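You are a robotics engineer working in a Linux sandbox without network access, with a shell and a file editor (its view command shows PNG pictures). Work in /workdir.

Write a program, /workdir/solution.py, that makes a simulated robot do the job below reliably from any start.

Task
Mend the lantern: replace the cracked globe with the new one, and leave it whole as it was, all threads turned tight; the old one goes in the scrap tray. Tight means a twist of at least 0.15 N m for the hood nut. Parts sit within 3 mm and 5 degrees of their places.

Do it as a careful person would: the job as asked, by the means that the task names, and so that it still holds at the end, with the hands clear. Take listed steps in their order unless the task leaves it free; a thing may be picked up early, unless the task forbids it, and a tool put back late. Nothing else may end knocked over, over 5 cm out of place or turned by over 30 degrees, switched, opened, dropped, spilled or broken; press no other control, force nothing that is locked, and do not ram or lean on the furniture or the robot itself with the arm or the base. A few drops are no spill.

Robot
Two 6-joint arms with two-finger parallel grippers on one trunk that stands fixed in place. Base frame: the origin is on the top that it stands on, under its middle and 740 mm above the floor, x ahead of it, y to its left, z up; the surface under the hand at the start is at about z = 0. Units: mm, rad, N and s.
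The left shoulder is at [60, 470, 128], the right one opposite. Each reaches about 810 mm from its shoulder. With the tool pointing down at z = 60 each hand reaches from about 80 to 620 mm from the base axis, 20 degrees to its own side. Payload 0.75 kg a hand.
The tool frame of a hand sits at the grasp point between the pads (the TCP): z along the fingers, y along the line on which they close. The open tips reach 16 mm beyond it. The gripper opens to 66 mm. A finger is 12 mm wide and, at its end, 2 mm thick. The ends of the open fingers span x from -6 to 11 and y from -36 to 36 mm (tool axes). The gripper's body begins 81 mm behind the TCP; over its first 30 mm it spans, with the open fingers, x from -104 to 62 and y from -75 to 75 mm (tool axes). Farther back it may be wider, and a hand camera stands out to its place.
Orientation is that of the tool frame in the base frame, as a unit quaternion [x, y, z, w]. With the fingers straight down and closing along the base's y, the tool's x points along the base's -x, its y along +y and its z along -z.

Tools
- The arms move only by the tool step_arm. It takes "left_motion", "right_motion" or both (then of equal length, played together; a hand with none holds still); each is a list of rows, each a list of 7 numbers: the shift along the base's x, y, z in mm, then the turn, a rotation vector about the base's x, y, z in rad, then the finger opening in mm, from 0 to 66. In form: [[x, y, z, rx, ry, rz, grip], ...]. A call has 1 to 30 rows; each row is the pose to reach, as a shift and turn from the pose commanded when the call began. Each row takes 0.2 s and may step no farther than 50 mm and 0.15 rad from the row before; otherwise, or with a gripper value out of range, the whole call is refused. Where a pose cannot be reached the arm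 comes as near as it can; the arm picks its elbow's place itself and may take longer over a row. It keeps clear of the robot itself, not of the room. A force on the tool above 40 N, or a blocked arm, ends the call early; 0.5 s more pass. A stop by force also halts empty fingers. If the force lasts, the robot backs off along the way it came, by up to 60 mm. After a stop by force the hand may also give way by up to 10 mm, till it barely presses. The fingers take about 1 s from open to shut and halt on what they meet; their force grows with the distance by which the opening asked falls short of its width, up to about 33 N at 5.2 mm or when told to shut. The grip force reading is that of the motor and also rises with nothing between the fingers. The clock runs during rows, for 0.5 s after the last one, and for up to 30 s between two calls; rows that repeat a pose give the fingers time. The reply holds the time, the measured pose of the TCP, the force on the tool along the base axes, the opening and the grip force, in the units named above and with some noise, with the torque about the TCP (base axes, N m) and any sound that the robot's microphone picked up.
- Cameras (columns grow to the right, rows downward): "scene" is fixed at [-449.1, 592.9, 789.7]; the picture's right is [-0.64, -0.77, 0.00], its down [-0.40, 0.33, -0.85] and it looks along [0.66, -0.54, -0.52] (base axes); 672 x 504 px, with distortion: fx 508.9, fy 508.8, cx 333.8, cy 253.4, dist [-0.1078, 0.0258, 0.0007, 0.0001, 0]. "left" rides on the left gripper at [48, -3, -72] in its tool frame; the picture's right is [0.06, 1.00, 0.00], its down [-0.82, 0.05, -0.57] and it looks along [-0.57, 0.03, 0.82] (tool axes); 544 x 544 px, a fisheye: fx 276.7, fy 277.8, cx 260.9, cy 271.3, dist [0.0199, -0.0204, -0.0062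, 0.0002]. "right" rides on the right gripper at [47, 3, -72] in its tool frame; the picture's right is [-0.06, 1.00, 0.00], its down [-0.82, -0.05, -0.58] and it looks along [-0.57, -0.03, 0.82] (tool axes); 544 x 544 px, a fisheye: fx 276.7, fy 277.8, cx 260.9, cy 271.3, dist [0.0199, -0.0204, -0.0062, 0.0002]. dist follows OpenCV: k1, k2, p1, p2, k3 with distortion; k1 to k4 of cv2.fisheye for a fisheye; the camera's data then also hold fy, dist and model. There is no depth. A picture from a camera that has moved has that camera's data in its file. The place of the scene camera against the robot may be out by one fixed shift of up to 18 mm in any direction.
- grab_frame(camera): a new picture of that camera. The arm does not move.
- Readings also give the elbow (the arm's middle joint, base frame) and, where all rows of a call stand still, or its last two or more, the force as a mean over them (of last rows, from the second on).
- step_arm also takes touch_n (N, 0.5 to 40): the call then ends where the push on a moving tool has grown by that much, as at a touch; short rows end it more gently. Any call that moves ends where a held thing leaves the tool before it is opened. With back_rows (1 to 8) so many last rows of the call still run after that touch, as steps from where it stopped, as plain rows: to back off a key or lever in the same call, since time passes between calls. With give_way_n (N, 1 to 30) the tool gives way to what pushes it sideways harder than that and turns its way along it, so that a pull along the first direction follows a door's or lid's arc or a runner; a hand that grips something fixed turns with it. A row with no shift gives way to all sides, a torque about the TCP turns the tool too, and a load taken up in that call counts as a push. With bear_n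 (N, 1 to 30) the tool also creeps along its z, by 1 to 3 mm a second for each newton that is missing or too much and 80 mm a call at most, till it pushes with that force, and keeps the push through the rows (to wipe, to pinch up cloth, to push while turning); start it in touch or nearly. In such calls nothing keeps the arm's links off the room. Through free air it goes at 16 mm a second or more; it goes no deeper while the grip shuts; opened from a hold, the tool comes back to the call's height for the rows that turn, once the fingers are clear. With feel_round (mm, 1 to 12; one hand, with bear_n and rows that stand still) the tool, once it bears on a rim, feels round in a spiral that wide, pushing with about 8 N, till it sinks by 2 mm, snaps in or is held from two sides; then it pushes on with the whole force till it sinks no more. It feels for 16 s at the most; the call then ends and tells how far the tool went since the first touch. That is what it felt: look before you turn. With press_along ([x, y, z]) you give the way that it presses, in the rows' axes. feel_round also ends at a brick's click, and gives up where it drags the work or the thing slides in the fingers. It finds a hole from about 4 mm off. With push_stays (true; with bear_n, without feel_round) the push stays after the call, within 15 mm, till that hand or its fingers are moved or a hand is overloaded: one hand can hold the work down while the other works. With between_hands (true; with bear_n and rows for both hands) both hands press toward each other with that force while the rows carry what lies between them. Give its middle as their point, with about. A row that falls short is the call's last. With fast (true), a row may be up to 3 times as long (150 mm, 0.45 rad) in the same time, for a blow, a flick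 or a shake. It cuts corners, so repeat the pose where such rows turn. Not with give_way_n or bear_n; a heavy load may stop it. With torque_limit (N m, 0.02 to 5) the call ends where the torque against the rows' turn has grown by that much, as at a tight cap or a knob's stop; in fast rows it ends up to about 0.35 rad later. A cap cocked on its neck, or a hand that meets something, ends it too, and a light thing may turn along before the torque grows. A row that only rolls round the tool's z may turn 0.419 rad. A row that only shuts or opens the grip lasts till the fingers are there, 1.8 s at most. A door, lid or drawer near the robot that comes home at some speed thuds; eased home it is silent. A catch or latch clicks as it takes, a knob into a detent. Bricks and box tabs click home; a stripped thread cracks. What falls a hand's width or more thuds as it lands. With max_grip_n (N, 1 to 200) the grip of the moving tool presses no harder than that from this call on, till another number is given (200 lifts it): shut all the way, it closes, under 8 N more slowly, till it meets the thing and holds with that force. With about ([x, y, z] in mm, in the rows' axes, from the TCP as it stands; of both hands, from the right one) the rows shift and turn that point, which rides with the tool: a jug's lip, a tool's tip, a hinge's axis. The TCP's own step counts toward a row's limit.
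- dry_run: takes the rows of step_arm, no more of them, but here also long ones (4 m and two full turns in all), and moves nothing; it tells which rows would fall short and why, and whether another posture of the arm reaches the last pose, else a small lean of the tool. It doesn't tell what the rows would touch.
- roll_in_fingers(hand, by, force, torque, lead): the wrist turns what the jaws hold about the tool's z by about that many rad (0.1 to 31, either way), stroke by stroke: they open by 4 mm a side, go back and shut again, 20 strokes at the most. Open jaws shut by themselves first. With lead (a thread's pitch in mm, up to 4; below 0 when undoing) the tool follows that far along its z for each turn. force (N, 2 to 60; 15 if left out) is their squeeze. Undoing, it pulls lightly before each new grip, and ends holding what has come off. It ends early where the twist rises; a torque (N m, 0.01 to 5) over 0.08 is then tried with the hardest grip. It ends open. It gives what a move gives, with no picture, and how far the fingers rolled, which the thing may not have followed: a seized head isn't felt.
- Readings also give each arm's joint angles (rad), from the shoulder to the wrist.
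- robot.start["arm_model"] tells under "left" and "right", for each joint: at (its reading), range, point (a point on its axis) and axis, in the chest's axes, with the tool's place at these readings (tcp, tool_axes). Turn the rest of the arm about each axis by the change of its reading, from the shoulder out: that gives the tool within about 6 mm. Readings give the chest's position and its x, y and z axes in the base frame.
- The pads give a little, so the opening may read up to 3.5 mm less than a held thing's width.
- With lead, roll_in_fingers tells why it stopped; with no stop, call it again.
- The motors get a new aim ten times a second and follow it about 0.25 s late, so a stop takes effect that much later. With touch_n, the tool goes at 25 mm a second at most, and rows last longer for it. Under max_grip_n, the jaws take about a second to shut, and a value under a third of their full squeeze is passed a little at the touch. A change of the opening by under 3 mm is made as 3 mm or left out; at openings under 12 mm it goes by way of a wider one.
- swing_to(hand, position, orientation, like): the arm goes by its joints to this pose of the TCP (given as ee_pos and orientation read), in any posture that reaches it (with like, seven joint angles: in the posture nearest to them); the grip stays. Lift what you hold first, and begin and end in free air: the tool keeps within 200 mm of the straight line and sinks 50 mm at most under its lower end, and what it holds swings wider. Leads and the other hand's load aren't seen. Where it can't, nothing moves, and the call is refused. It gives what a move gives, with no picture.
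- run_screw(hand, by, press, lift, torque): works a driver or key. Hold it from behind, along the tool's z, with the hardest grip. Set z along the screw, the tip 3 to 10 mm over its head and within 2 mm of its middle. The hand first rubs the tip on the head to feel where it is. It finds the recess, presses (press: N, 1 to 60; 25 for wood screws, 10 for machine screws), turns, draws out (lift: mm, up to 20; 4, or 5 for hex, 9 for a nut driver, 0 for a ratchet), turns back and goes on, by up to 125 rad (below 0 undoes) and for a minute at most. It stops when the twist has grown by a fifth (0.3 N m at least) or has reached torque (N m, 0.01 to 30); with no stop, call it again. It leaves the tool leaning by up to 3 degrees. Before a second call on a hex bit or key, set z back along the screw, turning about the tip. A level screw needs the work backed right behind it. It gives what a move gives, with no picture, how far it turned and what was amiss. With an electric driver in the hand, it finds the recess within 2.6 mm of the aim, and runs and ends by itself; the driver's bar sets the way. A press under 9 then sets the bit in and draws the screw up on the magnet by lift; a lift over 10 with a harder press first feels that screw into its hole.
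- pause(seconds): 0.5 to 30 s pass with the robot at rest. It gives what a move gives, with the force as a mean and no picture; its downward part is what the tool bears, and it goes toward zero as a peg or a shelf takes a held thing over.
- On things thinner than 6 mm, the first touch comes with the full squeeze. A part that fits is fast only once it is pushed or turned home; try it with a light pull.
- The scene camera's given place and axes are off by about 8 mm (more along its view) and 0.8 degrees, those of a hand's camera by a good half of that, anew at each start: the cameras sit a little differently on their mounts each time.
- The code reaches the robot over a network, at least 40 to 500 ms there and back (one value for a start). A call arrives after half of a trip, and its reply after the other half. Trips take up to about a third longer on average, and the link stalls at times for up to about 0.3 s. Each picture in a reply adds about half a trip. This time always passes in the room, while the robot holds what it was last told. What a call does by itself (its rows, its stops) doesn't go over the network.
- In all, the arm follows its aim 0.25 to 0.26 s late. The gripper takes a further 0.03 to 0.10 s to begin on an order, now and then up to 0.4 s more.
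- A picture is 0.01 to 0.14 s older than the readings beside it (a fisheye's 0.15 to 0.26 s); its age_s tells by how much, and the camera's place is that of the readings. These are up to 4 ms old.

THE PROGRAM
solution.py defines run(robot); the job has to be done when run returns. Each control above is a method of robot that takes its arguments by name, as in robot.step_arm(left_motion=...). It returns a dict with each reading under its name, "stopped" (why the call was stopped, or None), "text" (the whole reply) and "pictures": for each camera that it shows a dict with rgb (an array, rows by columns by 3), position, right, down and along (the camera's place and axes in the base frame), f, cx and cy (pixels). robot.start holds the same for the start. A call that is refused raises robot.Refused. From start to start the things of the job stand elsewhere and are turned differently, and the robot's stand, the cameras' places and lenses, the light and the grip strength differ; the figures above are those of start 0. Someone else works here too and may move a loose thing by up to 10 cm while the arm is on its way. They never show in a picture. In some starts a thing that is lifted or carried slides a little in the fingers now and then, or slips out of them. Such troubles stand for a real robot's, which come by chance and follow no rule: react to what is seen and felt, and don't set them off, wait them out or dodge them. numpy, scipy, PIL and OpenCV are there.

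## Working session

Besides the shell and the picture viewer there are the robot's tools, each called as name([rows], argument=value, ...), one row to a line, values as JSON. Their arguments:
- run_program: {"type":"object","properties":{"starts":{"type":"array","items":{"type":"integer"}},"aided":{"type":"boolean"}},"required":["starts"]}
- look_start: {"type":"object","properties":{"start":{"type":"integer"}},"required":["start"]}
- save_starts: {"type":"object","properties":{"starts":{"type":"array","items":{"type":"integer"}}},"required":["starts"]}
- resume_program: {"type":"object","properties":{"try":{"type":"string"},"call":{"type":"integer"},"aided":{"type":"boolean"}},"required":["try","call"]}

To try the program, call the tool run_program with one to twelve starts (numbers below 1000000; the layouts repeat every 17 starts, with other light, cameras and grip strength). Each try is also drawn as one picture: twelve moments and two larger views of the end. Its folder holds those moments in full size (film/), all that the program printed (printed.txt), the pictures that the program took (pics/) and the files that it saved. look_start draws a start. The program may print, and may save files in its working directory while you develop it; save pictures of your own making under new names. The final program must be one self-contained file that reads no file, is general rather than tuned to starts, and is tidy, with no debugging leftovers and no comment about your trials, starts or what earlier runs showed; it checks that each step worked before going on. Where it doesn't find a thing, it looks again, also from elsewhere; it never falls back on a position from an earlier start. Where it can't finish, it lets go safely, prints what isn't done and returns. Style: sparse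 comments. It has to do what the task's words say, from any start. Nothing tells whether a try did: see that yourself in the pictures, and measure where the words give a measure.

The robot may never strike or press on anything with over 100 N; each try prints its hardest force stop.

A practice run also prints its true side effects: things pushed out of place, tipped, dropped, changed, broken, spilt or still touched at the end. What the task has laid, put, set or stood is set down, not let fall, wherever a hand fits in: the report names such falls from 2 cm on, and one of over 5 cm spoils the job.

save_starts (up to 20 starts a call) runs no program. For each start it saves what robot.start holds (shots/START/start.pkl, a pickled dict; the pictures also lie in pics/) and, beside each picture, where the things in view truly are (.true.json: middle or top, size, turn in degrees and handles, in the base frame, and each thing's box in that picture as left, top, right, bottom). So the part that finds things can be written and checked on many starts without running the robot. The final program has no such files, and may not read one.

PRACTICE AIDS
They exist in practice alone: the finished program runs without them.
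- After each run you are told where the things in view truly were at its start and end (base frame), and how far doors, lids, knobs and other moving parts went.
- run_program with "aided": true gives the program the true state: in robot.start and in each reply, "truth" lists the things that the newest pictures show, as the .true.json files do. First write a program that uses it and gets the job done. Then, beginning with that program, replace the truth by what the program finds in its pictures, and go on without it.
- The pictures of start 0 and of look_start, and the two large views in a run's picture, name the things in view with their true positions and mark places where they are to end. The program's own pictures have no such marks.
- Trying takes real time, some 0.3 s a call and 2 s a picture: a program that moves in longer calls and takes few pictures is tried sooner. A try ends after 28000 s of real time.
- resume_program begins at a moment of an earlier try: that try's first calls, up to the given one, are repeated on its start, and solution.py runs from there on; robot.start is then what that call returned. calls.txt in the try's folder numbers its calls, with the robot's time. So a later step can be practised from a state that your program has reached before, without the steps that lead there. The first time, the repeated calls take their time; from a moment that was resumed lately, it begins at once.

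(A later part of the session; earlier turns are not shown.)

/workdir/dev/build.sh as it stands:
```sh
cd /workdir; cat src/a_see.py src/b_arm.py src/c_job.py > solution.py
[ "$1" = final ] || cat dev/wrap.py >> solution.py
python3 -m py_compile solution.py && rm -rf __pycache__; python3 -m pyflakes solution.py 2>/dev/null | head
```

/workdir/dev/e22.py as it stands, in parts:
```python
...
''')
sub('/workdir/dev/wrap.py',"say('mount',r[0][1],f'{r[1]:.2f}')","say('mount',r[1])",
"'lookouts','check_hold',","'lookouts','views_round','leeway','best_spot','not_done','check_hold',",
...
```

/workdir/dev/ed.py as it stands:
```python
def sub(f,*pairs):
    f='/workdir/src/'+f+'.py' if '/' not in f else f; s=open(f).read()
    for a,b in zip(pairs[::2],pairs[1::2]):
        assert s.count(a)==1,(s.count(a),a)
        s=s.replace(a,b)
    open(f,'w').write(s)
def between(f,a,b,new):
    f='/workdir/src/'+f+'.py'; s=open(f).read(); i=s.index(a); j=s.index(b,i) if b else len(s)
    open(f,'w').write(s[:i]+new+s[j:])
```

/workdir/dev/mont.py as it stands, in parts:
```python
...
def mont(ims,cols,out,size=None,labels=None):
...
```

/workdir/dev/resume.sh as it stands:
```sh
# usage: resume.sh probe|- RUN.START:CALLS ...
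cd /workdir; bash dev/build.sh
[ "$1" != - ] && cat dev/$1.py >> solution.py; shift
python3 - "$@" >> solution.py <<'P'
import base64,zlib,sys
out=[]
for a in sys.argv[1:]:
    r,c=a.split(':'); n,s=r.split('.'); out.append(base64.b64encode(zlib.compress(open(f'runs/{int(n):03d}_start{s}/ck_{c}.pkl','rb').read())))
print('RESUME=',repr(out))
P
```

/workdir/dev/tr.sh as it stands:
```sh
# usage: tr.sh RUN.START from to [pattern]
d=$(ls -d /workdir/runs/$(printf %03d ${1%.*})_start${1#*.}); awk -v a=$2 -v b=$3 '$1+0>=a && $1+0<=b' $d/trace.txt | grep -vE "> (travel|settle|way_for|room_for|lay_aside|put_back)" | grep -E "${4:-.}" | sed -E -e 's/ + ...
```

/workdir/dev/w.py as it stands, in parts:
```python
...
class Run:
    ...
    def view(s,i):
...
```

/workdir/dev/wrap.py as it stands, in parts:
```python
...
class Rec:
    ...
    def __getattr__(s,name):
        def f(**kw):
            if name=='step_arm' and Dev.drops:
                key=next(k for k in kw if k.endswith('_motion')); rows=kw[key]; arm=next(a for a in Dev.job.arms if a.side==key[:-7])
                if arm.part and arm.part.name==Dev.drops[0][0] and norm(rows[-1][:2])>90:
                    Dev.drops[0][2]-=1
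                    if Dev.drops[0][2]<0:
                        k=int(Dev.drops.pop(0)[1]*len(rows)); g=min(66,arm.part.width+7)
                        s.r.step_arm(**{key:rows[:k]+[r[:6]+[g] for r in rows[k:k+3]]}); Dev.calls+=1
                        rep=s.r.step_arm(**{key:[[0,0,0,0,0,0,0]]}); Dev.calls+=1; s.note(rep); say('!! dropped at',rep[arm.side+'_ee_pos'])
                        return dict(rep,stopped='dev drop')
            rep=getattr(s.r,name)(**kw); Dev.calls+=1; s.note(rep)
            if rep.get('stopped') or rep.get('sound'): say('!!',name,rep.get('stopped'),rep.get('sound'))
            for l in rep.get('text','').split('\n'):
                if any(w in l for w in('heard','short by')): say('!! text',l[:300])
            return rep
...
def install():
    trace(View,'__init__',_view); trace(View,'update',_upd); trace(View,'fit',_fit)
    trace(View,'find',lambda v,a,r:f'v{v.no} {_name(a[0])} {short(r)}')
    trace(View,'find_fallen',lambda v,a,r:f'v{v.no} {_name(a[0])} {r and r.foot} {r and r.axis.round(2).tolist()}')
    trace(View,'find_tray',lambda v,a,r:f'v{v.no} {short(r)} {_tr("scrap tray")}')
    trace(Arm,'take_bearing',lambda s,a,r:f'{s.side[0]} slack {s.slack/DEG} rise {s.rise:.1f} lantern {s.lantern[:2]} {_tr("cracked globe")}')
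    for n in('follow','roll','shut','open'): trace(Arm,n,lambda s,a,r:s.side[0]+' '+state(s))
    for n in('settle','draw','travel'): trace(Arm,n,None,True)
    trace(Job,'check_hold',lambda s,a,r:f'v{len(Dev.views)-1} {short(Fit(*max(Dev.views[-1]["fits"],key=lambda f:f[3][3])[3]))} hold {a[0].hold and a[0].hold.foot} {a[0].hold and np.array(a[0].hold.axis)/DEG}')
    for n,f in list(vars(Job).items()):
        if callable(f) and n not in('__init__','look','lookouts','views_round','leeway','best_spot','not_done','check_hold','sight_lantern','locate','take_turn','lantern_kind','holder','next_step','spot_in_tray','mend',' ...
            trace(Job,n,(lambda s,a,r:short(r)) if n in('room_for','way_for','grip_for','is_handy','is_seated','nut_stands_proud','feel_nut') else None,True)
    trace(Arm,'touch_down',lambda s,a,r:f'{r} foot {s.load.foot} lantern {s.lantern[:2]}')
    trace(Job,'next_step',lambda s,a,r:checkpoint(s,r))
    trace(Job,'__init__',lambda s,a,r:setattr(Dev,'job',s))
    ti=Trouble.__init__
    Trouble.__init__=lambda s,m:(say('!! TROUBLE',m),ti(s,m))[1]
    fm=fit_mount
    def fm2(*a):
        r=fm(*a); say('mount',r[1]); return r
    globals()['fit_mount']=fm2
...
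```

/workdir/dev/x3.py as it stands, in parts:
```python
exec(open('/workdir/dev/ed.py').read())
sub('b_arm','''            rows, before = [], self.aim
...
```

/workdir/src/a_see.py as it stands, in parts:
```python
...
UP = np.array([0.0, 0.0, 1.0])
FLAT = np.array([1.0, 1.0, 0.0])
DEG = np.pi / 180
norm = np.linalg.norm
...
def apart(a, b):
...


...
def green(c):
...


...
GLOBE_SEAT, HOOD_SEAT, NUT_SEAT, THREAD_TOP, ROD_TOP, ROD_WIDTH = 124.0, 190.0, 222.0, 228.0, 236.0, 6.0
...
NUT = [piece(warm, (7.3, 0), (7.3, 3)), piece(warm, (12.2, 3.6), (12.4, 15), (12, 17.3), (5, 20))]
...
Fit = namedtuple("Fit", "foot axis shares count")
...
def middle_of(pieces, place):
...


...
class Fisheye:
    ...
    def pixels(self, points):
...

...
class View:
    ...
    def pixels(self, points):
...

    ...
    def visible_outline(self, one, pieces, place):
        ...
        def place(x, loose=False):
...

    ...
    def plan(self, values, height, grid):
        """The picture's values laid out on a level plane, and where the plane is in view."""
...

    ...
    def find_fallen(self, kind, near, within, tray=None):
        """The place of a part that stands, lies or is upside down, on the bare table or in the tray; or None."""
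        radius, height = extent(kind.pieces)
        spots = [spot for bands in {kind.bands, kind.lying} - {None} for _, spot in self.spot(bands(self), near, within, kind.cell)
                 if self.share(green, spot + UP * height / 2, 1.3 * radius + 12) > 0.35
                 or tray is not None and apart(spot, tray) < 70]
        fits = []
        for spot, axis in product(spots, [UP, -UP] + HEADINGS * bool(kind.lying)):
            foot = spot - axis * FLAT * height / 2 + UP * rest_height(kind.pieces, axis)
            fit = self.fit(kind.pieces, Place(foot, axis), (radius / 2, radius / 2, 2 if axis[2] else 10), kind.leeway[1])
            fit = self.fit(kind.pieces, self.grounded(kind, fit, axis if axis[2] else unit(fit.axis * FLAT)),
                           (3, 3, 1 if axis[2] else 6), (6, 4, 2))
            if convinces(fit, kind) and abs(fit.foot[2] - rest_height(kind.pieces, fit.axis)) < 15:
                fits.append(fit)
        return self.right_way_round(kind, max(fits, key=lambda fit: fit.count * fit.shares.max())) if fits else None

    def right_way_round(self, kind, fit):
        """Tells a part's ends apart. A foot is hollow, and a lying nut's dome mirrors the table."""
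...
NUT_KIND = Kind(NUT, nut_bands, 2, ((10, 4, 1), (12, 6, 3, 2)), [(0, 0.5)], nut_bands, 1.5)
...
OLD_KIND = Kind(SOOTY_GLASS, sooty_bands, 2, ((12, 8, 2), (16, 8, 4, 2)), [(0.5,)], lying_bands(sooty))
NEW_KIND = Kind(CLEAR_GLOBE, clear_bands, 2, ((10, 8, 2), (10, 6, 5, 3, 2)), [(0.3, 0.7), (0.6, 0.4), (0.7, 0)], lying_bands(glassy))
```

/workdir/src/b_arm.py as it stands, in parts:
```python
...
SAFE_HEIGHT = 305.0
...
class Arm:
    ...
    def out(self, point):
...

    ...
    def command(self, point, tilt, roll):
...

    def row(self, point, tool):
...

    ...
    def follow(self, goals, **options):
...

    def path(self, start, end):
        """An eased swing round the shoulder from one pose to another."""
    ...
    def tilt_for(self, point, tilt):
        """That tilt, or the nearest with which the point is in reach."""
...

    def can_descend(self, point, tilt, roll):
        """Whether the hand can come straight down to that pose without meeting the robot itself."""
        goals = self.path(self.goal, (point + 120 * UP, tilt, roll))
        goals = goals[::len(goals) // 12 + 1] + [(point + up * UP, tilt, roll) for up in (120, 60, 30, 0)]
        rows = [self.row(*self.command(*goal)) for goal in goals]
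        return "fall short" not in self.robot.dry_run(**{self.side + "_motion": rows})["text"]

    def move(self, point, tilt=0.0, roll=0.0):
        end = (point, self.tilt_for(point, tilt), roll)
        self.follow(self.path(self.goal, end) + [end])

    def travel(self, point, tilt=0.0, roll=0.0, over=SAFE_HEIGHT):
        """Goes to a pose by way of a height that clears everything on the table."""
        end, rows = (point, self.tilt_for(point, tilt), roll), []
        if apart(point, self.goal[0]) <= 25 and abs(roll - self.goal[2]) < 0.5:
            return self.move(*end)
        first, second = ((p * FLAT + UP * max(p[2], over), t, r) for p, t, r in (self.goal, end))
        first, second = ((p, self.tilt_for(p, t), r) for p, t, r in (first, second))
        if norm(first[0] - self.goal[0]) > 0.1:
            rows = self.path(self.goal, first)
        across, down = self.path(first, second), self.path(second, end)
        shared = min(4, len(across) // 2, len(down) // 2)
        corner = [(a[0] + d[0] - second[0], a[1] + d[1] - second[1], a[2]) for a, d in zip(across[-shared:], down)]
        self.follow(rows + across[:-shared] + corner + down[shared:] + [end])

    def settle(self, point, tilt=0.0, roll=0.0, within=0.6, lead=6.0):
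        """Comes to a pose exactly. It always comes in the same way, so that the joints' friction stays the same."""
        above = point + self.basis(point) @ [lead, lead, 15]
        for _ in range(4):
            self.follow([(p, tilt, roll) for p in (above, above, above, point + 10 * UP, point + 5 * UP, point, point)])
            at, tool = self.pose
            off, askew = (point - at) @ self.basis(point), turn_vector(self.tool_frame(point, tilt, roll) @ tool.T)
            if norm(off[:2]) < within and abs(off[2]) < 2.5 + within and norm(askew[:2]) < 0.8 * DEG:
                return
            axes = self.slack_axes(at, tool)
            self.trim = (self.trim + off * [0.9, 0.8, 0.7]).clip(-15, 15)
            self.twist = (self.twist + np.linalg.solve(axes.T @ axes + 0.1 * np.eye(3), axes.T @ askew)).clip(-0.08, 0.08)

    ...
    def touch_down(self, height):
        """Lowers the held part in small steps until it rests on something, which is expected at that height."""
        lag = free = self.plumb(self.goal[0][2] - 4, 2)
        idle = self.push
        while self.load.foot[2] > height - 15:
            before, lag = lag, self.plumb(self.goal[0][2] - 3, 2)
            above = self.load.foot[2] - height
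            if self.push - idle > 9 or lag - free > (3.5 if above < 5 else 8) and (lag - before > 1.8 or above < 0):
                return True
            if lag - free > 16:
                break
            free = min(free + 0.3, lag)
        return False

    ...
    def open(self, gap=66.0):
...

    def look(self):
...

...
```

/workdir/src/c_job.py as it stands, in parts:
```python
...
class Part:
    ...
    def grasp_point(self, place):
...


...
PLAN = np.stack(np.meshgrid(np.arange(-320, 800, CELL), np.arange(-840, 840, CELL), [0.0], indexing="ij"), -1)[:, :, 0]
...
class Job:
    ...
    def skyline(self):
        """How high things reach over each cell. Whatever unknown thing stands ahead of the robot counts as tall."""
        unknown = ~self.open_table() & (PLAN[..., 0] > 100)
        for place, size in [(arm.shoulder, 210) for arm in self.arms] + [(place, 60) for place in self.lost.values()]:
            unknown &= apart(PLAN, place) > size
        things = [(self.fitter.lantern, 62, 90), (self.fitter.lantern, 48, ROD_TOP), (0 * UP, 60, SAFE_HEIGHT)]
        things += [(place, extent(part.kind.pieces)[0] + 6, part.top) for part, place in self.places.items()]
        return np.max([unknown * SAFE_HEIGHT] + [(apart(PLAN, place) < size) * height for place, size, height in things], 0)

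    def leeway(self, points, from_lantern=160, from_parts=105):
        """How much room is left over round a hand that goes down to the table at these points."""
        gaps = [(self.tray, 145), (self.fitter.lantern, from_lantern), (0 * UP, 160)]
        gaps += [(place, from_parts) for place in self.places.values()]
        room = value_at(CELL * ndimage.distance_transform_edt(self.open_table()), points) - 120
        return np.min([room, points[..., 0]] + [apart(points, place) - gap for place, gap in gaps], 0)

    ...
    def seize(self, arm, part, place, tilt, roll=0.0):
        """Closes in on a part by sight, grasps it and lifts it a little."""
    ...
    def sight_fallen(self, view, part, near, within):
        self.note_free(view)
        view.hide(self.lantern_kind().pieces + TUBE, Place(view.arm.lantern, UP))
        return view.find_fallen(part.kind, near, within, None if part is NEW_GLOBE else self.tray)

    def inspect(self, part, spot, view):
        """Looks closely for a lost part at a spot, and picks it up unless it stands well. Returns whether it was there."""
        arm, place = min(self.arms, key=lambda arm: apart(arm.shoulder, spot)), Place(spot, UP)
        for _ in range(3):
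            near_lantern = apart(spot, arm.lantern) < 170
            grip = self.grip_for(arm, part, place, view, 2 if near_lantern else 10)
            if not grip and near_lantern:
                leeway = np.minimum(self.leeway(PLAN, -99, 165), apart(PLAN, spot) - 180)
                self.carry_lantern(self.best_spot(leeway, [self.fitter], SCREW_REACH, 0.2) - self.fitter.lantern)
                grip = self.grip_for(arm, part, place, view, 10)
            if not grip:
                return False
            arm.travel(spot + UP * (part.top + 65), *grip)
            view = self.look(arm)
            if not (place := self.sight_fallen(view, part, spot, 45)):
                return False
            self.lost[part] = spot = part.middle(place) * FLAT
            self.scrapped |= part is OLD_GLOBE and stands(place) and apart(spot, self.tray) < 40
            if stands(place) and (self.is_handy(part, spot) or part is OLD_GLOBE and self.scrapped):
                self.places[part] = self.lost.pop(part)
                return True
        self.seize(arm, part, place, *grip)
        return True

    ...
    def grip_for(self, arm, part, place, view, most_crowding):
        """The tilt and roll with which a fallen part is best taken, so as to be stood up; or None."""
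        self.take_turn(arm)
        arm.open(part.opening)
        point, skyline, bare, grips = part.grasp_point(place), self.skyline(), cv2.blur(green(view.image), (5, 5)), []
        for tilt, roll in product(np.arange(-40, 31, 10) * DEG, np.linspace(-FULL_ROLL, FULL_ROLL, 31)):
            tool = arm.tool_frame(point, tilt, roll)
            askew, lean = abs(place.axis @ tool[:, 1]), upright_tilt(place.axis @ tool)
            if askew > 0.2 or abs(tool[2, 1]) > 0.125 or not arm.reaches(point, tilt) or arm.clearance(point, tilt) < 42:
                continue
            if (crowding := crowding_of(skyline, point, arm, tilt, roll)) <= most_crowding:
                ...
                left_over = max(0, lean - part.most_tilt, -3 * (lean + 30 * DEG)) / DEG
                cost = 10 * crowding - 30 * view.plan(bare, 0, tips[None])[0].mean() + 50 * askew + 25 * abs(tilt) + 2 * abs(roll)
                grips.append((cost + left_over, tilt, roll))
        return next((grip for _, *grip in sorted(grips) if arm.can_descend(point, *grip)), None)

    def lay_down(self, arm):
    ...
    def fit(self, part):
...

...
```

```bash
cd /workdir && for r in 40.52 41.57 42.62 43.69 44.71; do echo $r; W=150 bash dev/tr.sh $r 0 999 "TROUBLE|find_fallen|grip_for (\(|None)|check_hold|touch_down|shut|!!|carry_l|is_handy [TFN]" | sed -E 's/off \[([^]]*)\] rot.*gap/[\1] gap/; s/Fit.*hold/hold/; s/find_fallen //; s/_KIND//' | head -48; done
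```

```text
40.52
 280.1 v0 NUT [206. -150.3 12.4] [0.54, 0.84, 0.0]
 280.1 grip_for (0.17,-2.95)
 292.3 v1 NUT [209.3 -138.6 20.] [-0.0, -0.0, -1.0]
 292.3 grip_for (0.52,-2.95)
 297.5 v2 NUT [207.6 -138.5 20.] [-0.0, -0.0, -1.0]
 297.5 grip_for (0.52,-2.95)
 301.2 v3 NUT [207.6 -138.7 20.] [-0.0, -0.0, -1.0]
 315.5 shut r [204.6 -142.6 19.7] t30 r-2.95 [0.6 -1.2 -1.3] gap 23.9 Tz 0.04
 318.3 check_hold v5 hold [5.6 -0. -1.4] [-28.8 0.1 49.6]
 338.9 touch_down True foot [154.4 -285.6 13.4] lantern [252.9 -47.6]
 363.5 v6 NUT [140.6 -302.1 12.4] [0.98, 0.21, 0.0]
 363.5 grip_for (0.00,0.00)
 367.9 v7 NUT [155.3 -290.9 12.4] [-0.54, -0.84, -0.0]
 367.9 !! text right hand would fall short: row 14 (row 14: the arm would meet the robot's body; short by 4.0 mm and 0.0 rad; no clear posture reaches
 367.9 grip_for (0.00,-2.95)
 383.0 v8 NUT [156.7 -288.7 12.4] [-0.54, -0.84, 0.0]
 383.0 grip_for (0.17,-2.95)
 387.2 v9 NUT [154.6 -289. 12.4] [-0.45, -0.89, 0.0]
 406.2 shut r [149. -299.3 19.1] t10 r-2.95 [0.2 0.4 -2.2] gap 23.9 Tz -0.02
 409.2 check_hold v11 hold [10.2 -0. 6.7] [-56.4 0.4 -10.1]
 425.9 touch_down True foot [153.5 -289.4 5.] lantern [252.9 -47.6]
 450.7 v12 NUT [156.2 -282.4 12.4] [-0.18, -0.98, 0.0]
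 450.7 grip_for (0.00,0.00)
 455.1 v13 NUT None None
 460.9 v14 NUT [227.7 -322.9 12.4] [0.97, 0.26, -0.0]
 460.9 grip_for (0.00,-0.98)
 468.3 v15 NUT [239. -320.2 0.] [0.0, 0.0, 1.0]
 468.3 is_handy False
 468.3 grip_for (0.00,-2.75)
 481.0 v16 NUT [239.4 -318.8 0.] [0.0, 0.0, 1.0]
 481.0 is_handy False
 481.0 grip_for (0.00,-2.56)
 486.0 v17 NUT [239.3 -319. 0.] [0.0, 0.0, 1.0]
 486.0 is_handy False
 504.9 shut r [239.3 -319. 21.3] t0 r-2.56 [-0.1 -0.7 -2.4] gap 23.2 Tz 0.09
 507.8 check_hold v19 hold [0. 0.2 18.6] [-0.7 0. -57.3]
 533.4 touch_down True foot [175.7 -199.6 -0.5] lantern [252.9 -47.6]
 548.3 v20 NUT [169.1 -201.6 12.4] [0.99, 0.16, -0.0]
 548.3 grip_for (0.00,0.00)
 553.3 v21 NUT [172.9 -207. 12.4] [0.48, 0.88, 0.0]
 553.3 grip_for (0.00,0.00)
 558.1 v22 NUT [173. -207.4 12.4] [0.45, 0.89, 0.0]
 558.1 grip_for (0.00,0.00)
 562.7 v23 NUT [177.8 -209.3 12.4] [-0.04, 1.0, -0.0]
 582.0 shut r [177.4 -199.3 16.3] t0 [-0.6 -1.5 -1.8] gap 23.2 Tz -0.04
 584.9 check_hold v25 hold [11.2 0.3 -0.3] [-55.2 -1.1 15.3]
 611.6 touch_down True foot [153.5 -282.3 8.2] lantern [252.9 -47.6]
 636.2 v26 NUT [146. -304. 12.4] [-0.13, -0.99, 0.0]
41.57
 266.4 shut r [234.3 -215.3 243.] t0 [0.7 -0.2 -1.] gap 5.4 Tz -0.11
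 272.8 v2 NUT [121.1 -355.1 12.4] [-0.98, -0.18, -0.0]
 276.0 !! text right hand would fall short: row 11, 12, 13 (row 11: the arm would meet the robot's body; short by 17.0 mm and 0.0 rad; no clear postur
 276.0 !! text right hand would fall short: row 11, 12, 13 (row 11: the arm would meet the robot's body; short by 23.0 mm and 0.0 rad; no clear postur
 276.0 !! text right hand would fall short: row 11, 12, 13 (row 11: the arm would meet the robot's body; short by 23.0 mm and 0.0 rad; no clear postur
 276.0 !! text right hand would fall short: row 11, 12, 13 (row 11: the arm would meet the robot's body; short by 23.0 mm and 0.0 rad; no clear postur
 276.0 !! text right hand would fall short: row 12, 13, 14 (row 12: the arm would meet the robot's body; short by 9.0 mm and 0.0 rad; no clear posture
 276.0 !! text right hand would fall short: row 14 (row 14: the arm would meet the robot's body; short by 17.0 mm and 0.0 rad; no clear posture reache
 276.0 !! text right hand would fall short: row 11, 12, 13 (row 11: the arm would meet the robot's body; short by 20.0 mm and 0.0 rad; no clear postur
 276.0 !! text right hand would fall short: row 14, 15, 16 (row 14: the arm would meet the robot's body; short by 21.0 mm and 0.0 rad; no clear postur
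 276.0 !! text right hand would fall short: row 12, 13 (row 12: the arm would meet the robot's body; short by 19.0 mm and 0.0 rad; no clear posture re
 276.0 !! text right hand would fall short: row 12, 13, 14 (row 12: the arm would meet the robot's body; short by 17.0 mm and 0.0 rad; no clear postur
 276.0 grip_for (-0.35,2.95)
 288.8 v3 NUT [108.8 -352.2 20.] [-0.0, -0.0, -1.0]
 288.8 !! text right hand would fall short: row 11, 12, 13 (row 11: the arm would meet the robot's body; short by 23.0 mm and 0.0 rad; no clear postur
 288.8 !! text right hand would fall short: row 14, 15, 16 (row 14: the arm would meet the robot's body; short by 25.0 mm and 0.0 rad; no clear postur
 288.8 !! text right hand would fall short: row 13, 14, 15 (row 13: the arm would meet the robot's body; short by 23.0 mm and 0.0 rad; no clear postur
 288.8 !! text right hand would fall short: row 5, 6, 7, 8, 9, 10, 11, 12, 13, 14, 15, 16 (row 5: the arm would meet the robot's body; short by 4.0 mm
 288.8 !! text right hand would fall short: row 4, 5, 6, 7, 8, 9, 10, 11, 12, 13, 14 (row 4: the arm would meet the robot's body; short by 2.0 mm and 
 288.8 !! text right hand would fall short: row 14 (row 14: the arm would meet the robot's body; short by 28.0 mm and 0.0 rad; no clear posture reache
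 288.8 !! text right hand would fall short: row 12, 13, 14 (row 12: the arm would meet the robot's body; short by 26.0 mm and 0.0 rad; no clear postur
 288.8 !! text right hand would fall short: row 10, 11, 12, 13, 14, 15 (row 10: joint 6 at its end (1 is at the shoulder); short by 3.0 mm and 2.95 ra
 288.8 !! text right hand would fall short: row 11, 12, 13, 14, 15 (row 11: joint 6 at its end (1 is at the shoulder); short by 3.0 mm and 2.985 rad; 
 288.8 !! text right hand would fall short: row 11, 12, 13 (row 11: the arm would meet the robot's body; short by 21.0 mm and 0.0 rad; no clear postur
 288.8 !! text right hand would fall short: row 11, 12, 13, 14, 15 (row 11: joint 6 at its end (1 is at the shoulder); short by 3.0 mm and 3.002 rad; 
 288.8 grip_for (-0.35,0.00)
 305.7 v4 NUT [108.1 -356.4 20.] [-0.0, -0.0, -1.0]
 305.7 !! text right hand would fall short: row 6, 7, 8 (row 6: the arm would meet the robot's body; short by 26.0 mm and 0.0 rad; no clear posture re
 305.7 !! text right hand would fall short: row 7, 8, 9 (row 7: the arm would meet the robot's body; short by 27.0 mm and 0.0 rad; no clear posture re
 305.7 !! text right hand would fall short: row 2, 3, 4, 9, 10, 11 (row 2: the arm would meet the robot's body; short by 4.0 mm and 0.035 rad; no clea
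 305.7 !! text right hand would fall short: row 3, 4, 5, 6, 7, 8, 9, 10, 11, 12, 13 (row 3: the arm would meet the robot's body; short by 8.0 mm and 0
 305.7 !! text right hand would fall short: row 2, 3, 4, 5, 6, 7, 8, 9, 10 (row 2: the arm would meet the robot's body; short by 4.0 mm and 0.07 rad; 
 305.7 !! text right hand would fall short: row 11, 12, 13 (row 11: the arm would meet the robot's body; short by 27.0 mm and 0.0 rad; no clear postur
 305.7 !! text right hand would fall short: row 8, 9, 10 (row 8: the arm would meet the robot's body; short by 28.0 mm and 0.0 rad; no clear posture r
 305.7 !! text right hand would fall short: row 8, 9 (row 8: the arm would meet the robot's body; short by 16.0 mm and 0.0 rad; no clear posture reach
 305.7 !! text right hand would fall short: row 9, 10, 11 (row 9: the arm would meet the robot's body; short by 13.0 mm and 0.0 rad; no clear posture 
 305.7 !! text right hand would fall short: row 6, 7, 8 (row 6: the arm would meet the robot's body; short by 25.0 mm and 0.0 rad; no clear posture re
 305.7 !! text right hand would fall short: row 5, 6, 7 (row 5: the arm would meet the robot's body; short by 25.0 mm and 0.0 rad; no clear posture re
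 305.7 grip_for (-0.35,-0.20)
 311.9 v5 NUT [108.6 -356.7 20.] [-0.0, -0.0, -1.0]
 329.2 shut r [109.3 -353.4 16.5] t-20 r-0.20 [-0.8 -0.5 -2.4] gap 24.0 Tz 0.05
 332.0 check_hold v7 hold [6.1 -0.3 -3.7] [-23.8 1.1 52.1]
 359.9 touch_down True foot [293.3 -449.3 8.3] lantern [235. -214.7]
 383.6 v8 NUT [291.6 -453.1 12.4] [-0.98, -0.18, -0.0]
 383.6 grip_for (0.00,0.00)
 388.3 v9 NUT [290.7 -454.9 12.4] [-1.0, -0.01, -0.0]
 388.3 !! text right hand would fall short: row 14 (row 14: the arm would meet the robot's body; short by 22.0 mm and 0.0 rad; no clear posture reache
 388.3 grip_for (0.17,-2.95)
42.62
 223.8 v0 NUT [-92.9 -120.5 12.4] [-0.64, 0.77, 0.0]
 223.8 !! text right hand would fall short: row 7, 8, 9, 10, 11, 12, 13, 14 (row 7: the arm would meet the robot's body; short by 14.0 mm and 0.017 ra
 223.8 grip_for (0.00,-0.20)
 227.5 !! text right hand out of reach, approached as far as the arm can: row 6 (row 6: the arm would meet the robot's body; short by 9.0 mm and 0.017
 227.5 !! TROUBLE the right arm was stopped: out of reach
 240.7 v1 NUT [-94.1 -122.1 12.4] [-0.43, 0.9, 0.0]
 245.0 grip_for (0.00,-0.20)
 247.0 !! text right hand out of reach, approached as far as the arm can: row 6 (row 6: the arm would meet the robot's body; short by 9.0 mm and 0.017
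 247.0 !! TROUBLE the right arm was stopped: out of reach
43.69
 391.4 v0 OLD [244.9 41. 29.] [-0.96, -0.28, -0.0]
 391.4 grip_for (0.35,2.95)
 404.2 v1 OLD [237.6 42.2 29.] [-0.96, -0.29, -0.0]
 404.2 grip_for None
 404.2 > carry_lantern [83.1 -33.4 0.] 
 448.6 shut r [254.1 -47.6 239.] t4 [0.1 -0.4 0.7] gap 5.0 Tz 0.06
 469.6 grip_for (0.00,1.57)
 479.2 v5 OLD [235.8 54. 29.] [-0.96, -0.29, -0.0]
 479.2 grip_for (0.00,1.57)
 484.1 v6 OLD [236.9 54. 29.] [-0.96, -0.29, -0.0]
 502.6 shut l [203.4 43.9 32.5] t0 r1.57 [1.1 -0.9 1.3] gap 56.8 Tz 0.07
 505.3 check_hold v8 hold [35.9 0.6 2.4] [-57.3 -1.3 0.9]
 523.9 touch_down True foot [310.5 293.3 24.9] lantern [353.6 -68.2]
 532.4 !! text left hand out of reach, approached as far as the arm can: row 1 (row 1: joint 5 at its end (1 is at the shoulder); short by 4.0 mm and 
 544.2 v9 OLD [312.3 290.7 0.] [0.0, 0.0, 1.0]
 544.2 grip_for (0.00,0.00)
 550.3 v10 OLD [312.1 289.5 0.] [0.0, 0.0, 1.0]
 550.3 is_handy True
44.71
 450.9 v0 NEW [361.7 -343.3 29.] [0.21, -0.98, -0.0]
 455.5 grip_for (0.00,-1.57)
 461.5 v1 NEW [384.2 -409.1 29.] [-0.23, 0.97, 0.0]
 461.5 grip_for (0.00,-1.57)
 465.9 v2 NEW [384.2 -409.4 29.] [-0.22, 0.97, 0.0]
 465.9 grip_for (0.00,-1.57)
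 469.8 v3 NEW [384.5 -409.2 29.] [-0.23, 0.97, 0.0]
 483.9 shut r [376.5 -375.1 31.7] t0 r-1.57 [-1. -1.7 0.7] gap 57.3 Tz -0.03
 486.5 check_hold v5 hold [35.1 2. 4.3] [-57.2 -3.6 0.6]
 510.8 touch_down True foot [280. -556.9 7.8] lantern [274.2 -73.6]
 531.4 v6 NEW [289.7 -555.1 0.] [0.0, 0.0, 1.0]
 531.4 grip_for (0.00,0.98)
 541.2 v7 NEW [289.8 -557.5 0.] [0.0, 0.0, 1.0]
 541.2 is_handy True
```

```bash
cd /workdir && cat > dev/g5.py <<'E'
import sys; A=sys.argv[1:]; sys.argv=['x']
exec(open('/workdir/dev/w.py').read())
ims=[];lab=[]
for a in A:
    r,idx=a.split(':'); R=Run(r)
    for i in np.atleast_1d(eval(idx)):
        v=R.view(i); F=[f for f in v.d['fits'] if f[0]=='NUT']
        if not F: continue
        f=Fit(*max(F,key=lambda f:f[3][3]*f[3][2].max())[3]); p=middle_of(NUT,f)[None]; d=norm(v.eye-p[0]); px=v.pixels(p)[0]
        w=int(277*30/d); im=cv2.getRectSubPix(v.image.clip(0,255).astype(np.uint8)[:,:,::-1],(2*w,2*w),tuple(map(float,px)))
        im=cv2.resize(im,(200,200),interpolation=cv2.INTER_CUBIC)
        for one in NUT:
            sp,_=v.visible_outline(one,NUT,f)
            for q in v.pixels(sp): cv2.circle(im,tuple(((q-px+w)*100/w).astype(int).tolist()),1,(255,0,255),-1)
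        ims.append(im); lab.append(f'{i} z{f.axis[2]:.1f} {f.shares.round(1)} {f.count}')
        up=[Fit(*g[3]) for g in F if abs(g[3][1][2])>.7]; ly=[Fit(*g[3]) for g in F if abs(g[3][1][2])<=.7]
        print(i,*[(lambda b:f'{b.count} {b.shares.round(2)} z{b.foot[2]:.0f}')(max(S,key=lambda f:f.count*f.shares.max())) for S in (up,ly) if S])
mont(ims,7,'/workdir/view/a.png',size=(200,200),labels=lab)
E
python3 dev/g5.py 40.52:1,2,3,7,8,9,11,12,14,15,16,17,18,19,20,21,22,23,24,25,26,27 32.58:7 41.57:3,4,14,15
```

```text
1 39 [0. 1.] z2 30 [0.   0.91] z-3
2 41 [0. 1.] z3 35 [1.   0.79] z12
3 41 [0. 1.] z3 30 [1.   0.59] z12
7 25 [0.   0.57] z4 39 [1.   0.88] z11
8 19 [0.   0.48] z8 36 [0.91 0.81] z12
9 19 [0.   0.45] z20 31 [0.82 0.71] z13
11 37 [1. 1.] z47
12 24 [0. 1.] z-0 28 [1. 1.] z12
14 24 [0. 1.] z-8 26 [1.   0.89] z11
15 36 [0.   0.84] z-0 27 [1.  0.5] z17
16 36 [0.   0.84] z-0 28 [0.   0.88] z8
17 38 [0.   0.88] z-1 34 [0.   0.77] z3
18 52 [0.   0.91] z1
19 40 [0.   0.98] z36
20 24 [0. 1.] z-4 28 [1.   0.95] z12
21 30 [0.   0.73] z19 30 [0.38 0.9 ] z3
22 32 [0.   0.78] z-1 27 [1.  0.6] z5
23 32 [0.   0.76] z-2 29 [1.   0.58] z18
24 34 [0.   0.77] z14
25 24 [0.   0.89] z47
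26 24 [0. 1.] z3 28 [1. 1.] z13
27 35 [0.  0.8] z-1 25 [1.   0.47] z17
7 34 [0.   0.77] z-1 28 [0.   0.82] z12
3 47 [0.  0.9] z18 43 [0.   0.81] z5
4 45 [0. 1.] z0 28 [1.   0.52] z9
14 24 [0. 1.] z-1 28 [1. 1.] z13
15 40 [0.   0.85] z-2 38 [0.   0.79] z3
```

View /workdir/view/a.png

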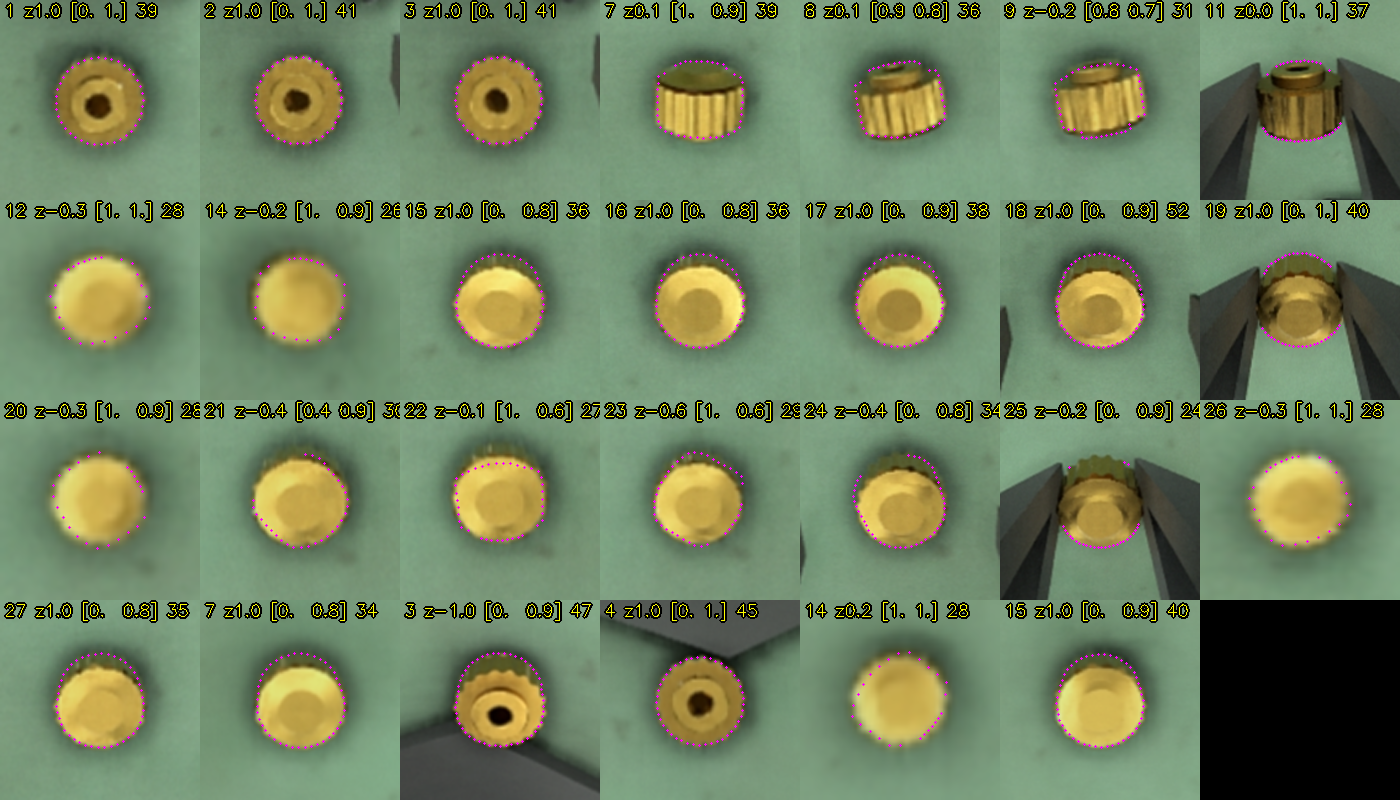

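```bash
cd /workdir && cat > dev/x4.py <<'E'
exec(open('/workdir/dev/ed.py').read())
sub('a_see','''        return self.right_way_round(kind, max(fits, key=lambda fit: fit.count * fit.shares.max())) if fits else None
''','''        best = max(fits, key=lambda fit: fit.count * (1.25 if abs(fit.axis[2]) > 0.9 else 1), default=None)
        return best and self.right_way_round(kind, best)
''')
between('b_arm','    def can_descend','    def settle(','''    def move(self, point, tilt=0.0, roll=0.0):
        end = (point, self.tilt_for(point, tilt), roll)
        self.follow(self.path(self.goal, end) + [end])

    def route(self, point, tilt, roll, over):
        """The poses that lead to a pose by way of a height that clears what is in between."""
        end = (point, self.tilt_for(point, tilt), roll)
        if apart(point, self.goal[0]) <= 25 and abs(roll - self.goal[2]) < 0.5:
            return self.path(self.goal, end) + [end]
        first, second = ((p * FLAT + UP * max(p[2], over), t, r) for p, t, r in (self.goal, end))
        first, second = ((p, self.tilt_for(p, t), r) for p, t, r in (first, second))
        up = self.path(self.goal, first) if norm(first[0] - self.goal[0]) > 0.1 else []
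        across, down = self.path(first, second), self.path(second, end)
        shared = min(4, len(across) // 2, len(down) // 2)
        corner = [(a[0] + d[0] - second[0], a[1] + d[1] - second[1], a[2]) for a, d in zip(across[-shared:], down)]
        return up + across[:-shared] + corner + down[shared:] + [end]

    def travel(self, point, tilt=0.0, roll=0.0, over=SAFE_HEIGHT):
        self.follow(self.route(point, tilt, roll, over))

    def can_travel(self, point, tilt, roll, over):
        """Whether the hand can come to that pose without meeting the robot itself."""
        goals = self.route(point, tilt, roll, over)
        goals = goals[:-8:len(goals) // 15 + 1] + goals[-8:]
        reply = self.robot.dry_run(**{self.side + "_motion": [self.row(*self.command(*goal)) for goal in goals]})
        return "robot's body" not in reply["text"]

''')
sub('c_job',"(self.fitter.lantern, 48, ROD_TOP), (0 * UP, 60, SAFE_HEIGHT)]","(self.fitter.lantern, 48, ROD_TOP)]",
'''    def leeway(self''','''    def clear_height(self, arm, point):
        """How high the empty hand has to pass on its way to that point."""
        way = np.array([goal[0] for goal in arm.path(arm.goal, (point, 0, 0))])
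        return min(SAFE_HEIGHT, self.skyline()[(apart(PLAN[:, :, None], way) < 200).any(-1)].max() + 130)

    def leeway(self''',
'''            arm.travel(spot + UP * (part.top + 65), *grip)
            view = self.look(arm)
            if not (place := self.sight_fallen(view, part, spot, 45)):
''','''            arm.travel(spot + UP * (part.top + 65), *grip, self.clear_height(arm, spot))
            view, expected = self.look(arm), place
            if not (place := self.sight_fallen(view, part, spot, 45)):
''','''                return True
        self.seize(arm, part, place, *grip)
''','''                return True
            if place.axis @ expected.axis > 0.98:
                break
        self.seize(arm, part, place, *grip)
''',
"point, skyline, bare, grips = part.grasp_point(place), self.skyline(), cv2.blur(green(view.image), (5, 5)), []",
"point, skyline, covered, grips = part.grasp_point(place), self.skyline(), 1 - green(view.image), []",
"10 * crowding - 30 * view.plan(bare, 0","10 * crowding + 30 * view.plan(covered, 0",
'''        return next((grip for _, *grip in sorted(grips) if arm.can_descend(point, *grip)), None)
''','''        over = self.clear_height(arm, point)
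        return next((grip for _, *grip in sorted(grips) if arm.can_travel(point, *grip, over)), None)
''')
sub('/workdir/dev/wrap.py',"if any(w in l for w in('heard','short by'))","if name!='dry_run' and any(w in l for w in('heard','short by'))","'sight_fallen'","'sight_fallen','clear_height'")
E
python3 dev/x4.py; cat > dev/e6.py <<'E'
import sys; A=sys.argv[1:]; sys.argv=['x']
exec(open('/workdir/dev/w.py').read())
for r,K,idx in (('40.52',NUT_KIND,(1,2,3,7,8,9,15,16,17,21,22,23,27)),('30.58',NUT_KIND,range(13)),('43.69',OLD_KIND,(1,5,6,9,10)),('44.71',NEW_KIND,(1,2,3,6,7))):
    R=Run(r); out=[]
    for i in idx:
        v=R.view(i); f=v.find_fallen(K,v.tcp*FLAT,45)
        out.append(f'{i}:'+('-' if not f else 'U' if f.axis[2]>.5 else 'D' if f.axis[2]<-.5 else f'L{np.arctan2(f.axis[1],f.axis[0])/DEG:.0f}'))
    print(r,*out)
E
python3 dev/e6.py; bash dev/resume.sh p40 29.52:144 29.57:141 29.60:139 29.62:137 29.51:143 31.68:137 31.69:214 31.71:266 31.76:164 31.83:164 31.74:228
```

```text
40.52 1:D 2:D 3:D 7:L-123 8:L-120 9:L-119 15:U 16:U 17:U 21:U 22:U 23:U 27:U
30.58 0:L-122 1:L-120 2:L-119 3:L-119 4:L-117 5:L-124 6:L-125 7:L-122 8:L-122 9:L-123 10:L-121 11:L-119 12:L-117
43.69 1:L-164 5:L-162 6:L-163 9:U 10:U
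44.71 1:L103 2:L103 3:L103 6:U 7:U
```

resume_program(try="029_start62", call=137)

```text
start 62: the program ran to its end; ended at 269 s after 32 calls; force stops 0; side effects: hood nut is still touched; picture: runs/045_start62/film.png
truly, at the start (base frame, mm): canister lantern middle [227.0, -193.0, 118.0], turned -13.0 degrees; new globe middle [393.0, -391.0, 35.0], turned 31.0 degrees; lantern hood middle [224.0, -206.0, 206.0], turned -13.0 degrees; hood nut middle [224.0, -206.0, 232.0], turned -13.0 degrees; cracked globe middle [224.0, -206.0, 159.0], turned -13.0 degrees; scrap tray top [158.0, 69.0, 4.0], turned -14.0 degrees; leaflet middle [519.0, -138.0, 133.0], turned -49.0 degrees
truly, at the end (base frame, mm): canister lantern middle [229.0, -192.0, 118.0], turned -12.0 degrees; new globe middle [393.0, -391.0, 35.0], turned 31.0 degrees; lantern hood middle [226.0, -207.0, 206.0], turned -12.0 degrees; hood nut middle [-94.0, -102.0, 296.0], turned 18.0 degrees; cracked globe middle [226.0, -207.0, 159.0], turned -12.0 degrees; scrap tray top [158.0, 69.0, 4.0], turned -14.0 degrees; scrap tray middle [158.0, 69.0, 14.0], turned -14.0 degrees
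Setback: the right arm was stopped: out of reach.
Setback: the right arm was stopped: out of reach.
Not done: the cracked globe is not in the scrap tray; the new globe is not on the lantern; the nut is not on the lantern; the nut is not tightened.
sim 269 real 59 calls 169 views 5
```

resume_program(try="029_start60", call=139)

```text
start 60: the program ran to its end; ended at 817 s after 418 calls; force stops 0; side effects: none; picture: runs/046_start60/film.png
truly, at the start (base frame, mm): canister lantern middle [167.0, -98.0, 118.0], turned -115.0 degrees; new globe middle [314.0, -153.0, 35.0], turned 97.0 degrees; lantern hood middle [154.0, -92.0, 206.0], turned -115.0 degrees; hood nut middle [154.0, -92.0, 232.0], turned -115.0 degrees; cracked globe middle [154.0, -92.0, 159.0], turned -115.0 degrees; scrap tray top [282.0, 87.0, 4.0], turned -90.0 degrees; leaflet middle [519.0, -393.0, 133.0], turned -88.0 degrees
truly, at the end (base frame, mm): canister lantern middle [171.0, -96.0, 118.0], turned -111.0 degrees; new globe middle [314.0, -153.0, 35.0], turned 97.0 degrees; lantern hood middle [157.0, -91.0, 206.0], turned -111.0 degrees; hood nut middle [176.0, -448.0, 12.0], turned -142.0 degrees; cracked globe middle [157.0, -91.0, 159.0], turned -111.0 degrees; scrap tray top [282.0, 87.0, 4.0], turned -90.0 degrees; leaflet middle [519.0, -393.0, 133.0], turned -88.0 degrees
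Setback: the nut is not in sight.
Setback: the nut is not in sight.
Not done: the cracked globe is not in the scrap tray; the new globe is not on the lantern; the nut is not on the lantern; the nut is not tightened.
sim 817 real 518 calls 557 views 58
```

resume_program(try="031_start76", call=164)

```text
start 76: the program ran to its end; ended at 417 s after 60 calls; force stops 0; side effects: none; picture: runs/047_start76/film.png
truly, at the start (base frame, mm): canister lantern middle [183.0, -183.0, 118.0], turned -142.0 degrees; new globe middle [154.0, -340.0, 35.0], turned -6.0 degrees; lantern hood middle [174.0, -172.0, 206.0], turned -142.0 degrees; hood nut middle [174.0, -172.0, 232.0], turned -142.0 degrees; cracked globe middle [174.0, -172.0, 159.0], turned -142.0 degrees; scrap tray top [188.0, 28.0, 4.0], turned -85.0 degrees; leaflet middle [523.0, -407.0, 133.0], turned -96.0 degrees
truly, at the end (base frame, mm): canister lantern middle [28.0, -169.0, 118.0], turned -107.0 degrees; new globe middle [154.0, -340.0, 35.0], turned -6.0 degrees; lantern hood middle [193.0, -228.0, 16.0], turned -141.0 degrees; hood nut middle [344.0, -128.0, 10.0], turned -93.0 degrees; cracked globe middle [15.0, -166.0, 159.0], turned -107.0 degrees; scrap tray top [188.0, 28.0, 4.0], turned -85.0 degrees; leaflet middle [523.0, -407.0, 133.0], turned -96.0 degrees
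Setback: the right arm was stopped: stopped in row 26 (right hand): the held thing left the tool; the commanded pose is now the measured one.
Not done: the cracked globe is not in the scrap tray; the new globe is not on the lantern; the hood is not on the lantern; the nut is not on the lantern; the nut is not tightened; the lantern is not back in its place.
sim 417 real 134 calls 224 views 11
```

resume_program(try="031_start68", call=137)

```text
start 68: the program ran to its end; ended at 326 s after 48 calls; force stops 0; side effects: none; picture: runs/048_start68/film.png
truly, at the start (base frame, mm): canister lantern middle [178.0, -130.0, 118.0], turned -40.0 degrees; new globe middle [166.0, -319.0, 35.0], turned 104.0 degrees; lantern hood middle [169.0, -141.0, 206.0], turned -40.0 degrees; hood nut middle [169.0, -141.0, 232.0], turned -40.0 degrees; cracked globe middle [169.0, -141.0, 159.0], turned -40.0 degrees; scrap tray top [235.0, 155.0, 4.0], turned -110.0 degrees; leaflet middle [445.0, -377.0, 133.0], turned -79.0 degrees
truly, at the end (base frame, mm): canister lantern middle [176.0, -113.0, 118.0], turned -22.0 degrees; new globe middle [166.0, -319.0, 35.0], turned 104.0 degrees; lantern hood middle [170.0, -126.0, 206.0], turned -22.0 degrees; hood nut middle [-149.0, -403.0, 10.0], turned -23.0 degrees; cracked globe middle [170.0, -126.0, 159.0], turned -22.0 degrees; scrap tray top [235.0, 155.0, 4.0], turned -110.0 degrees; leaflet middle [445.0, -377.0, 133.0], turned -79.0 degrees
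Not done: the cracked globe is not in the scrap tray; the new globe is not on the lantern; the nut is not on the lantern; the nut is not tightened.
sim 326 real 71 calls 185 views 5
```

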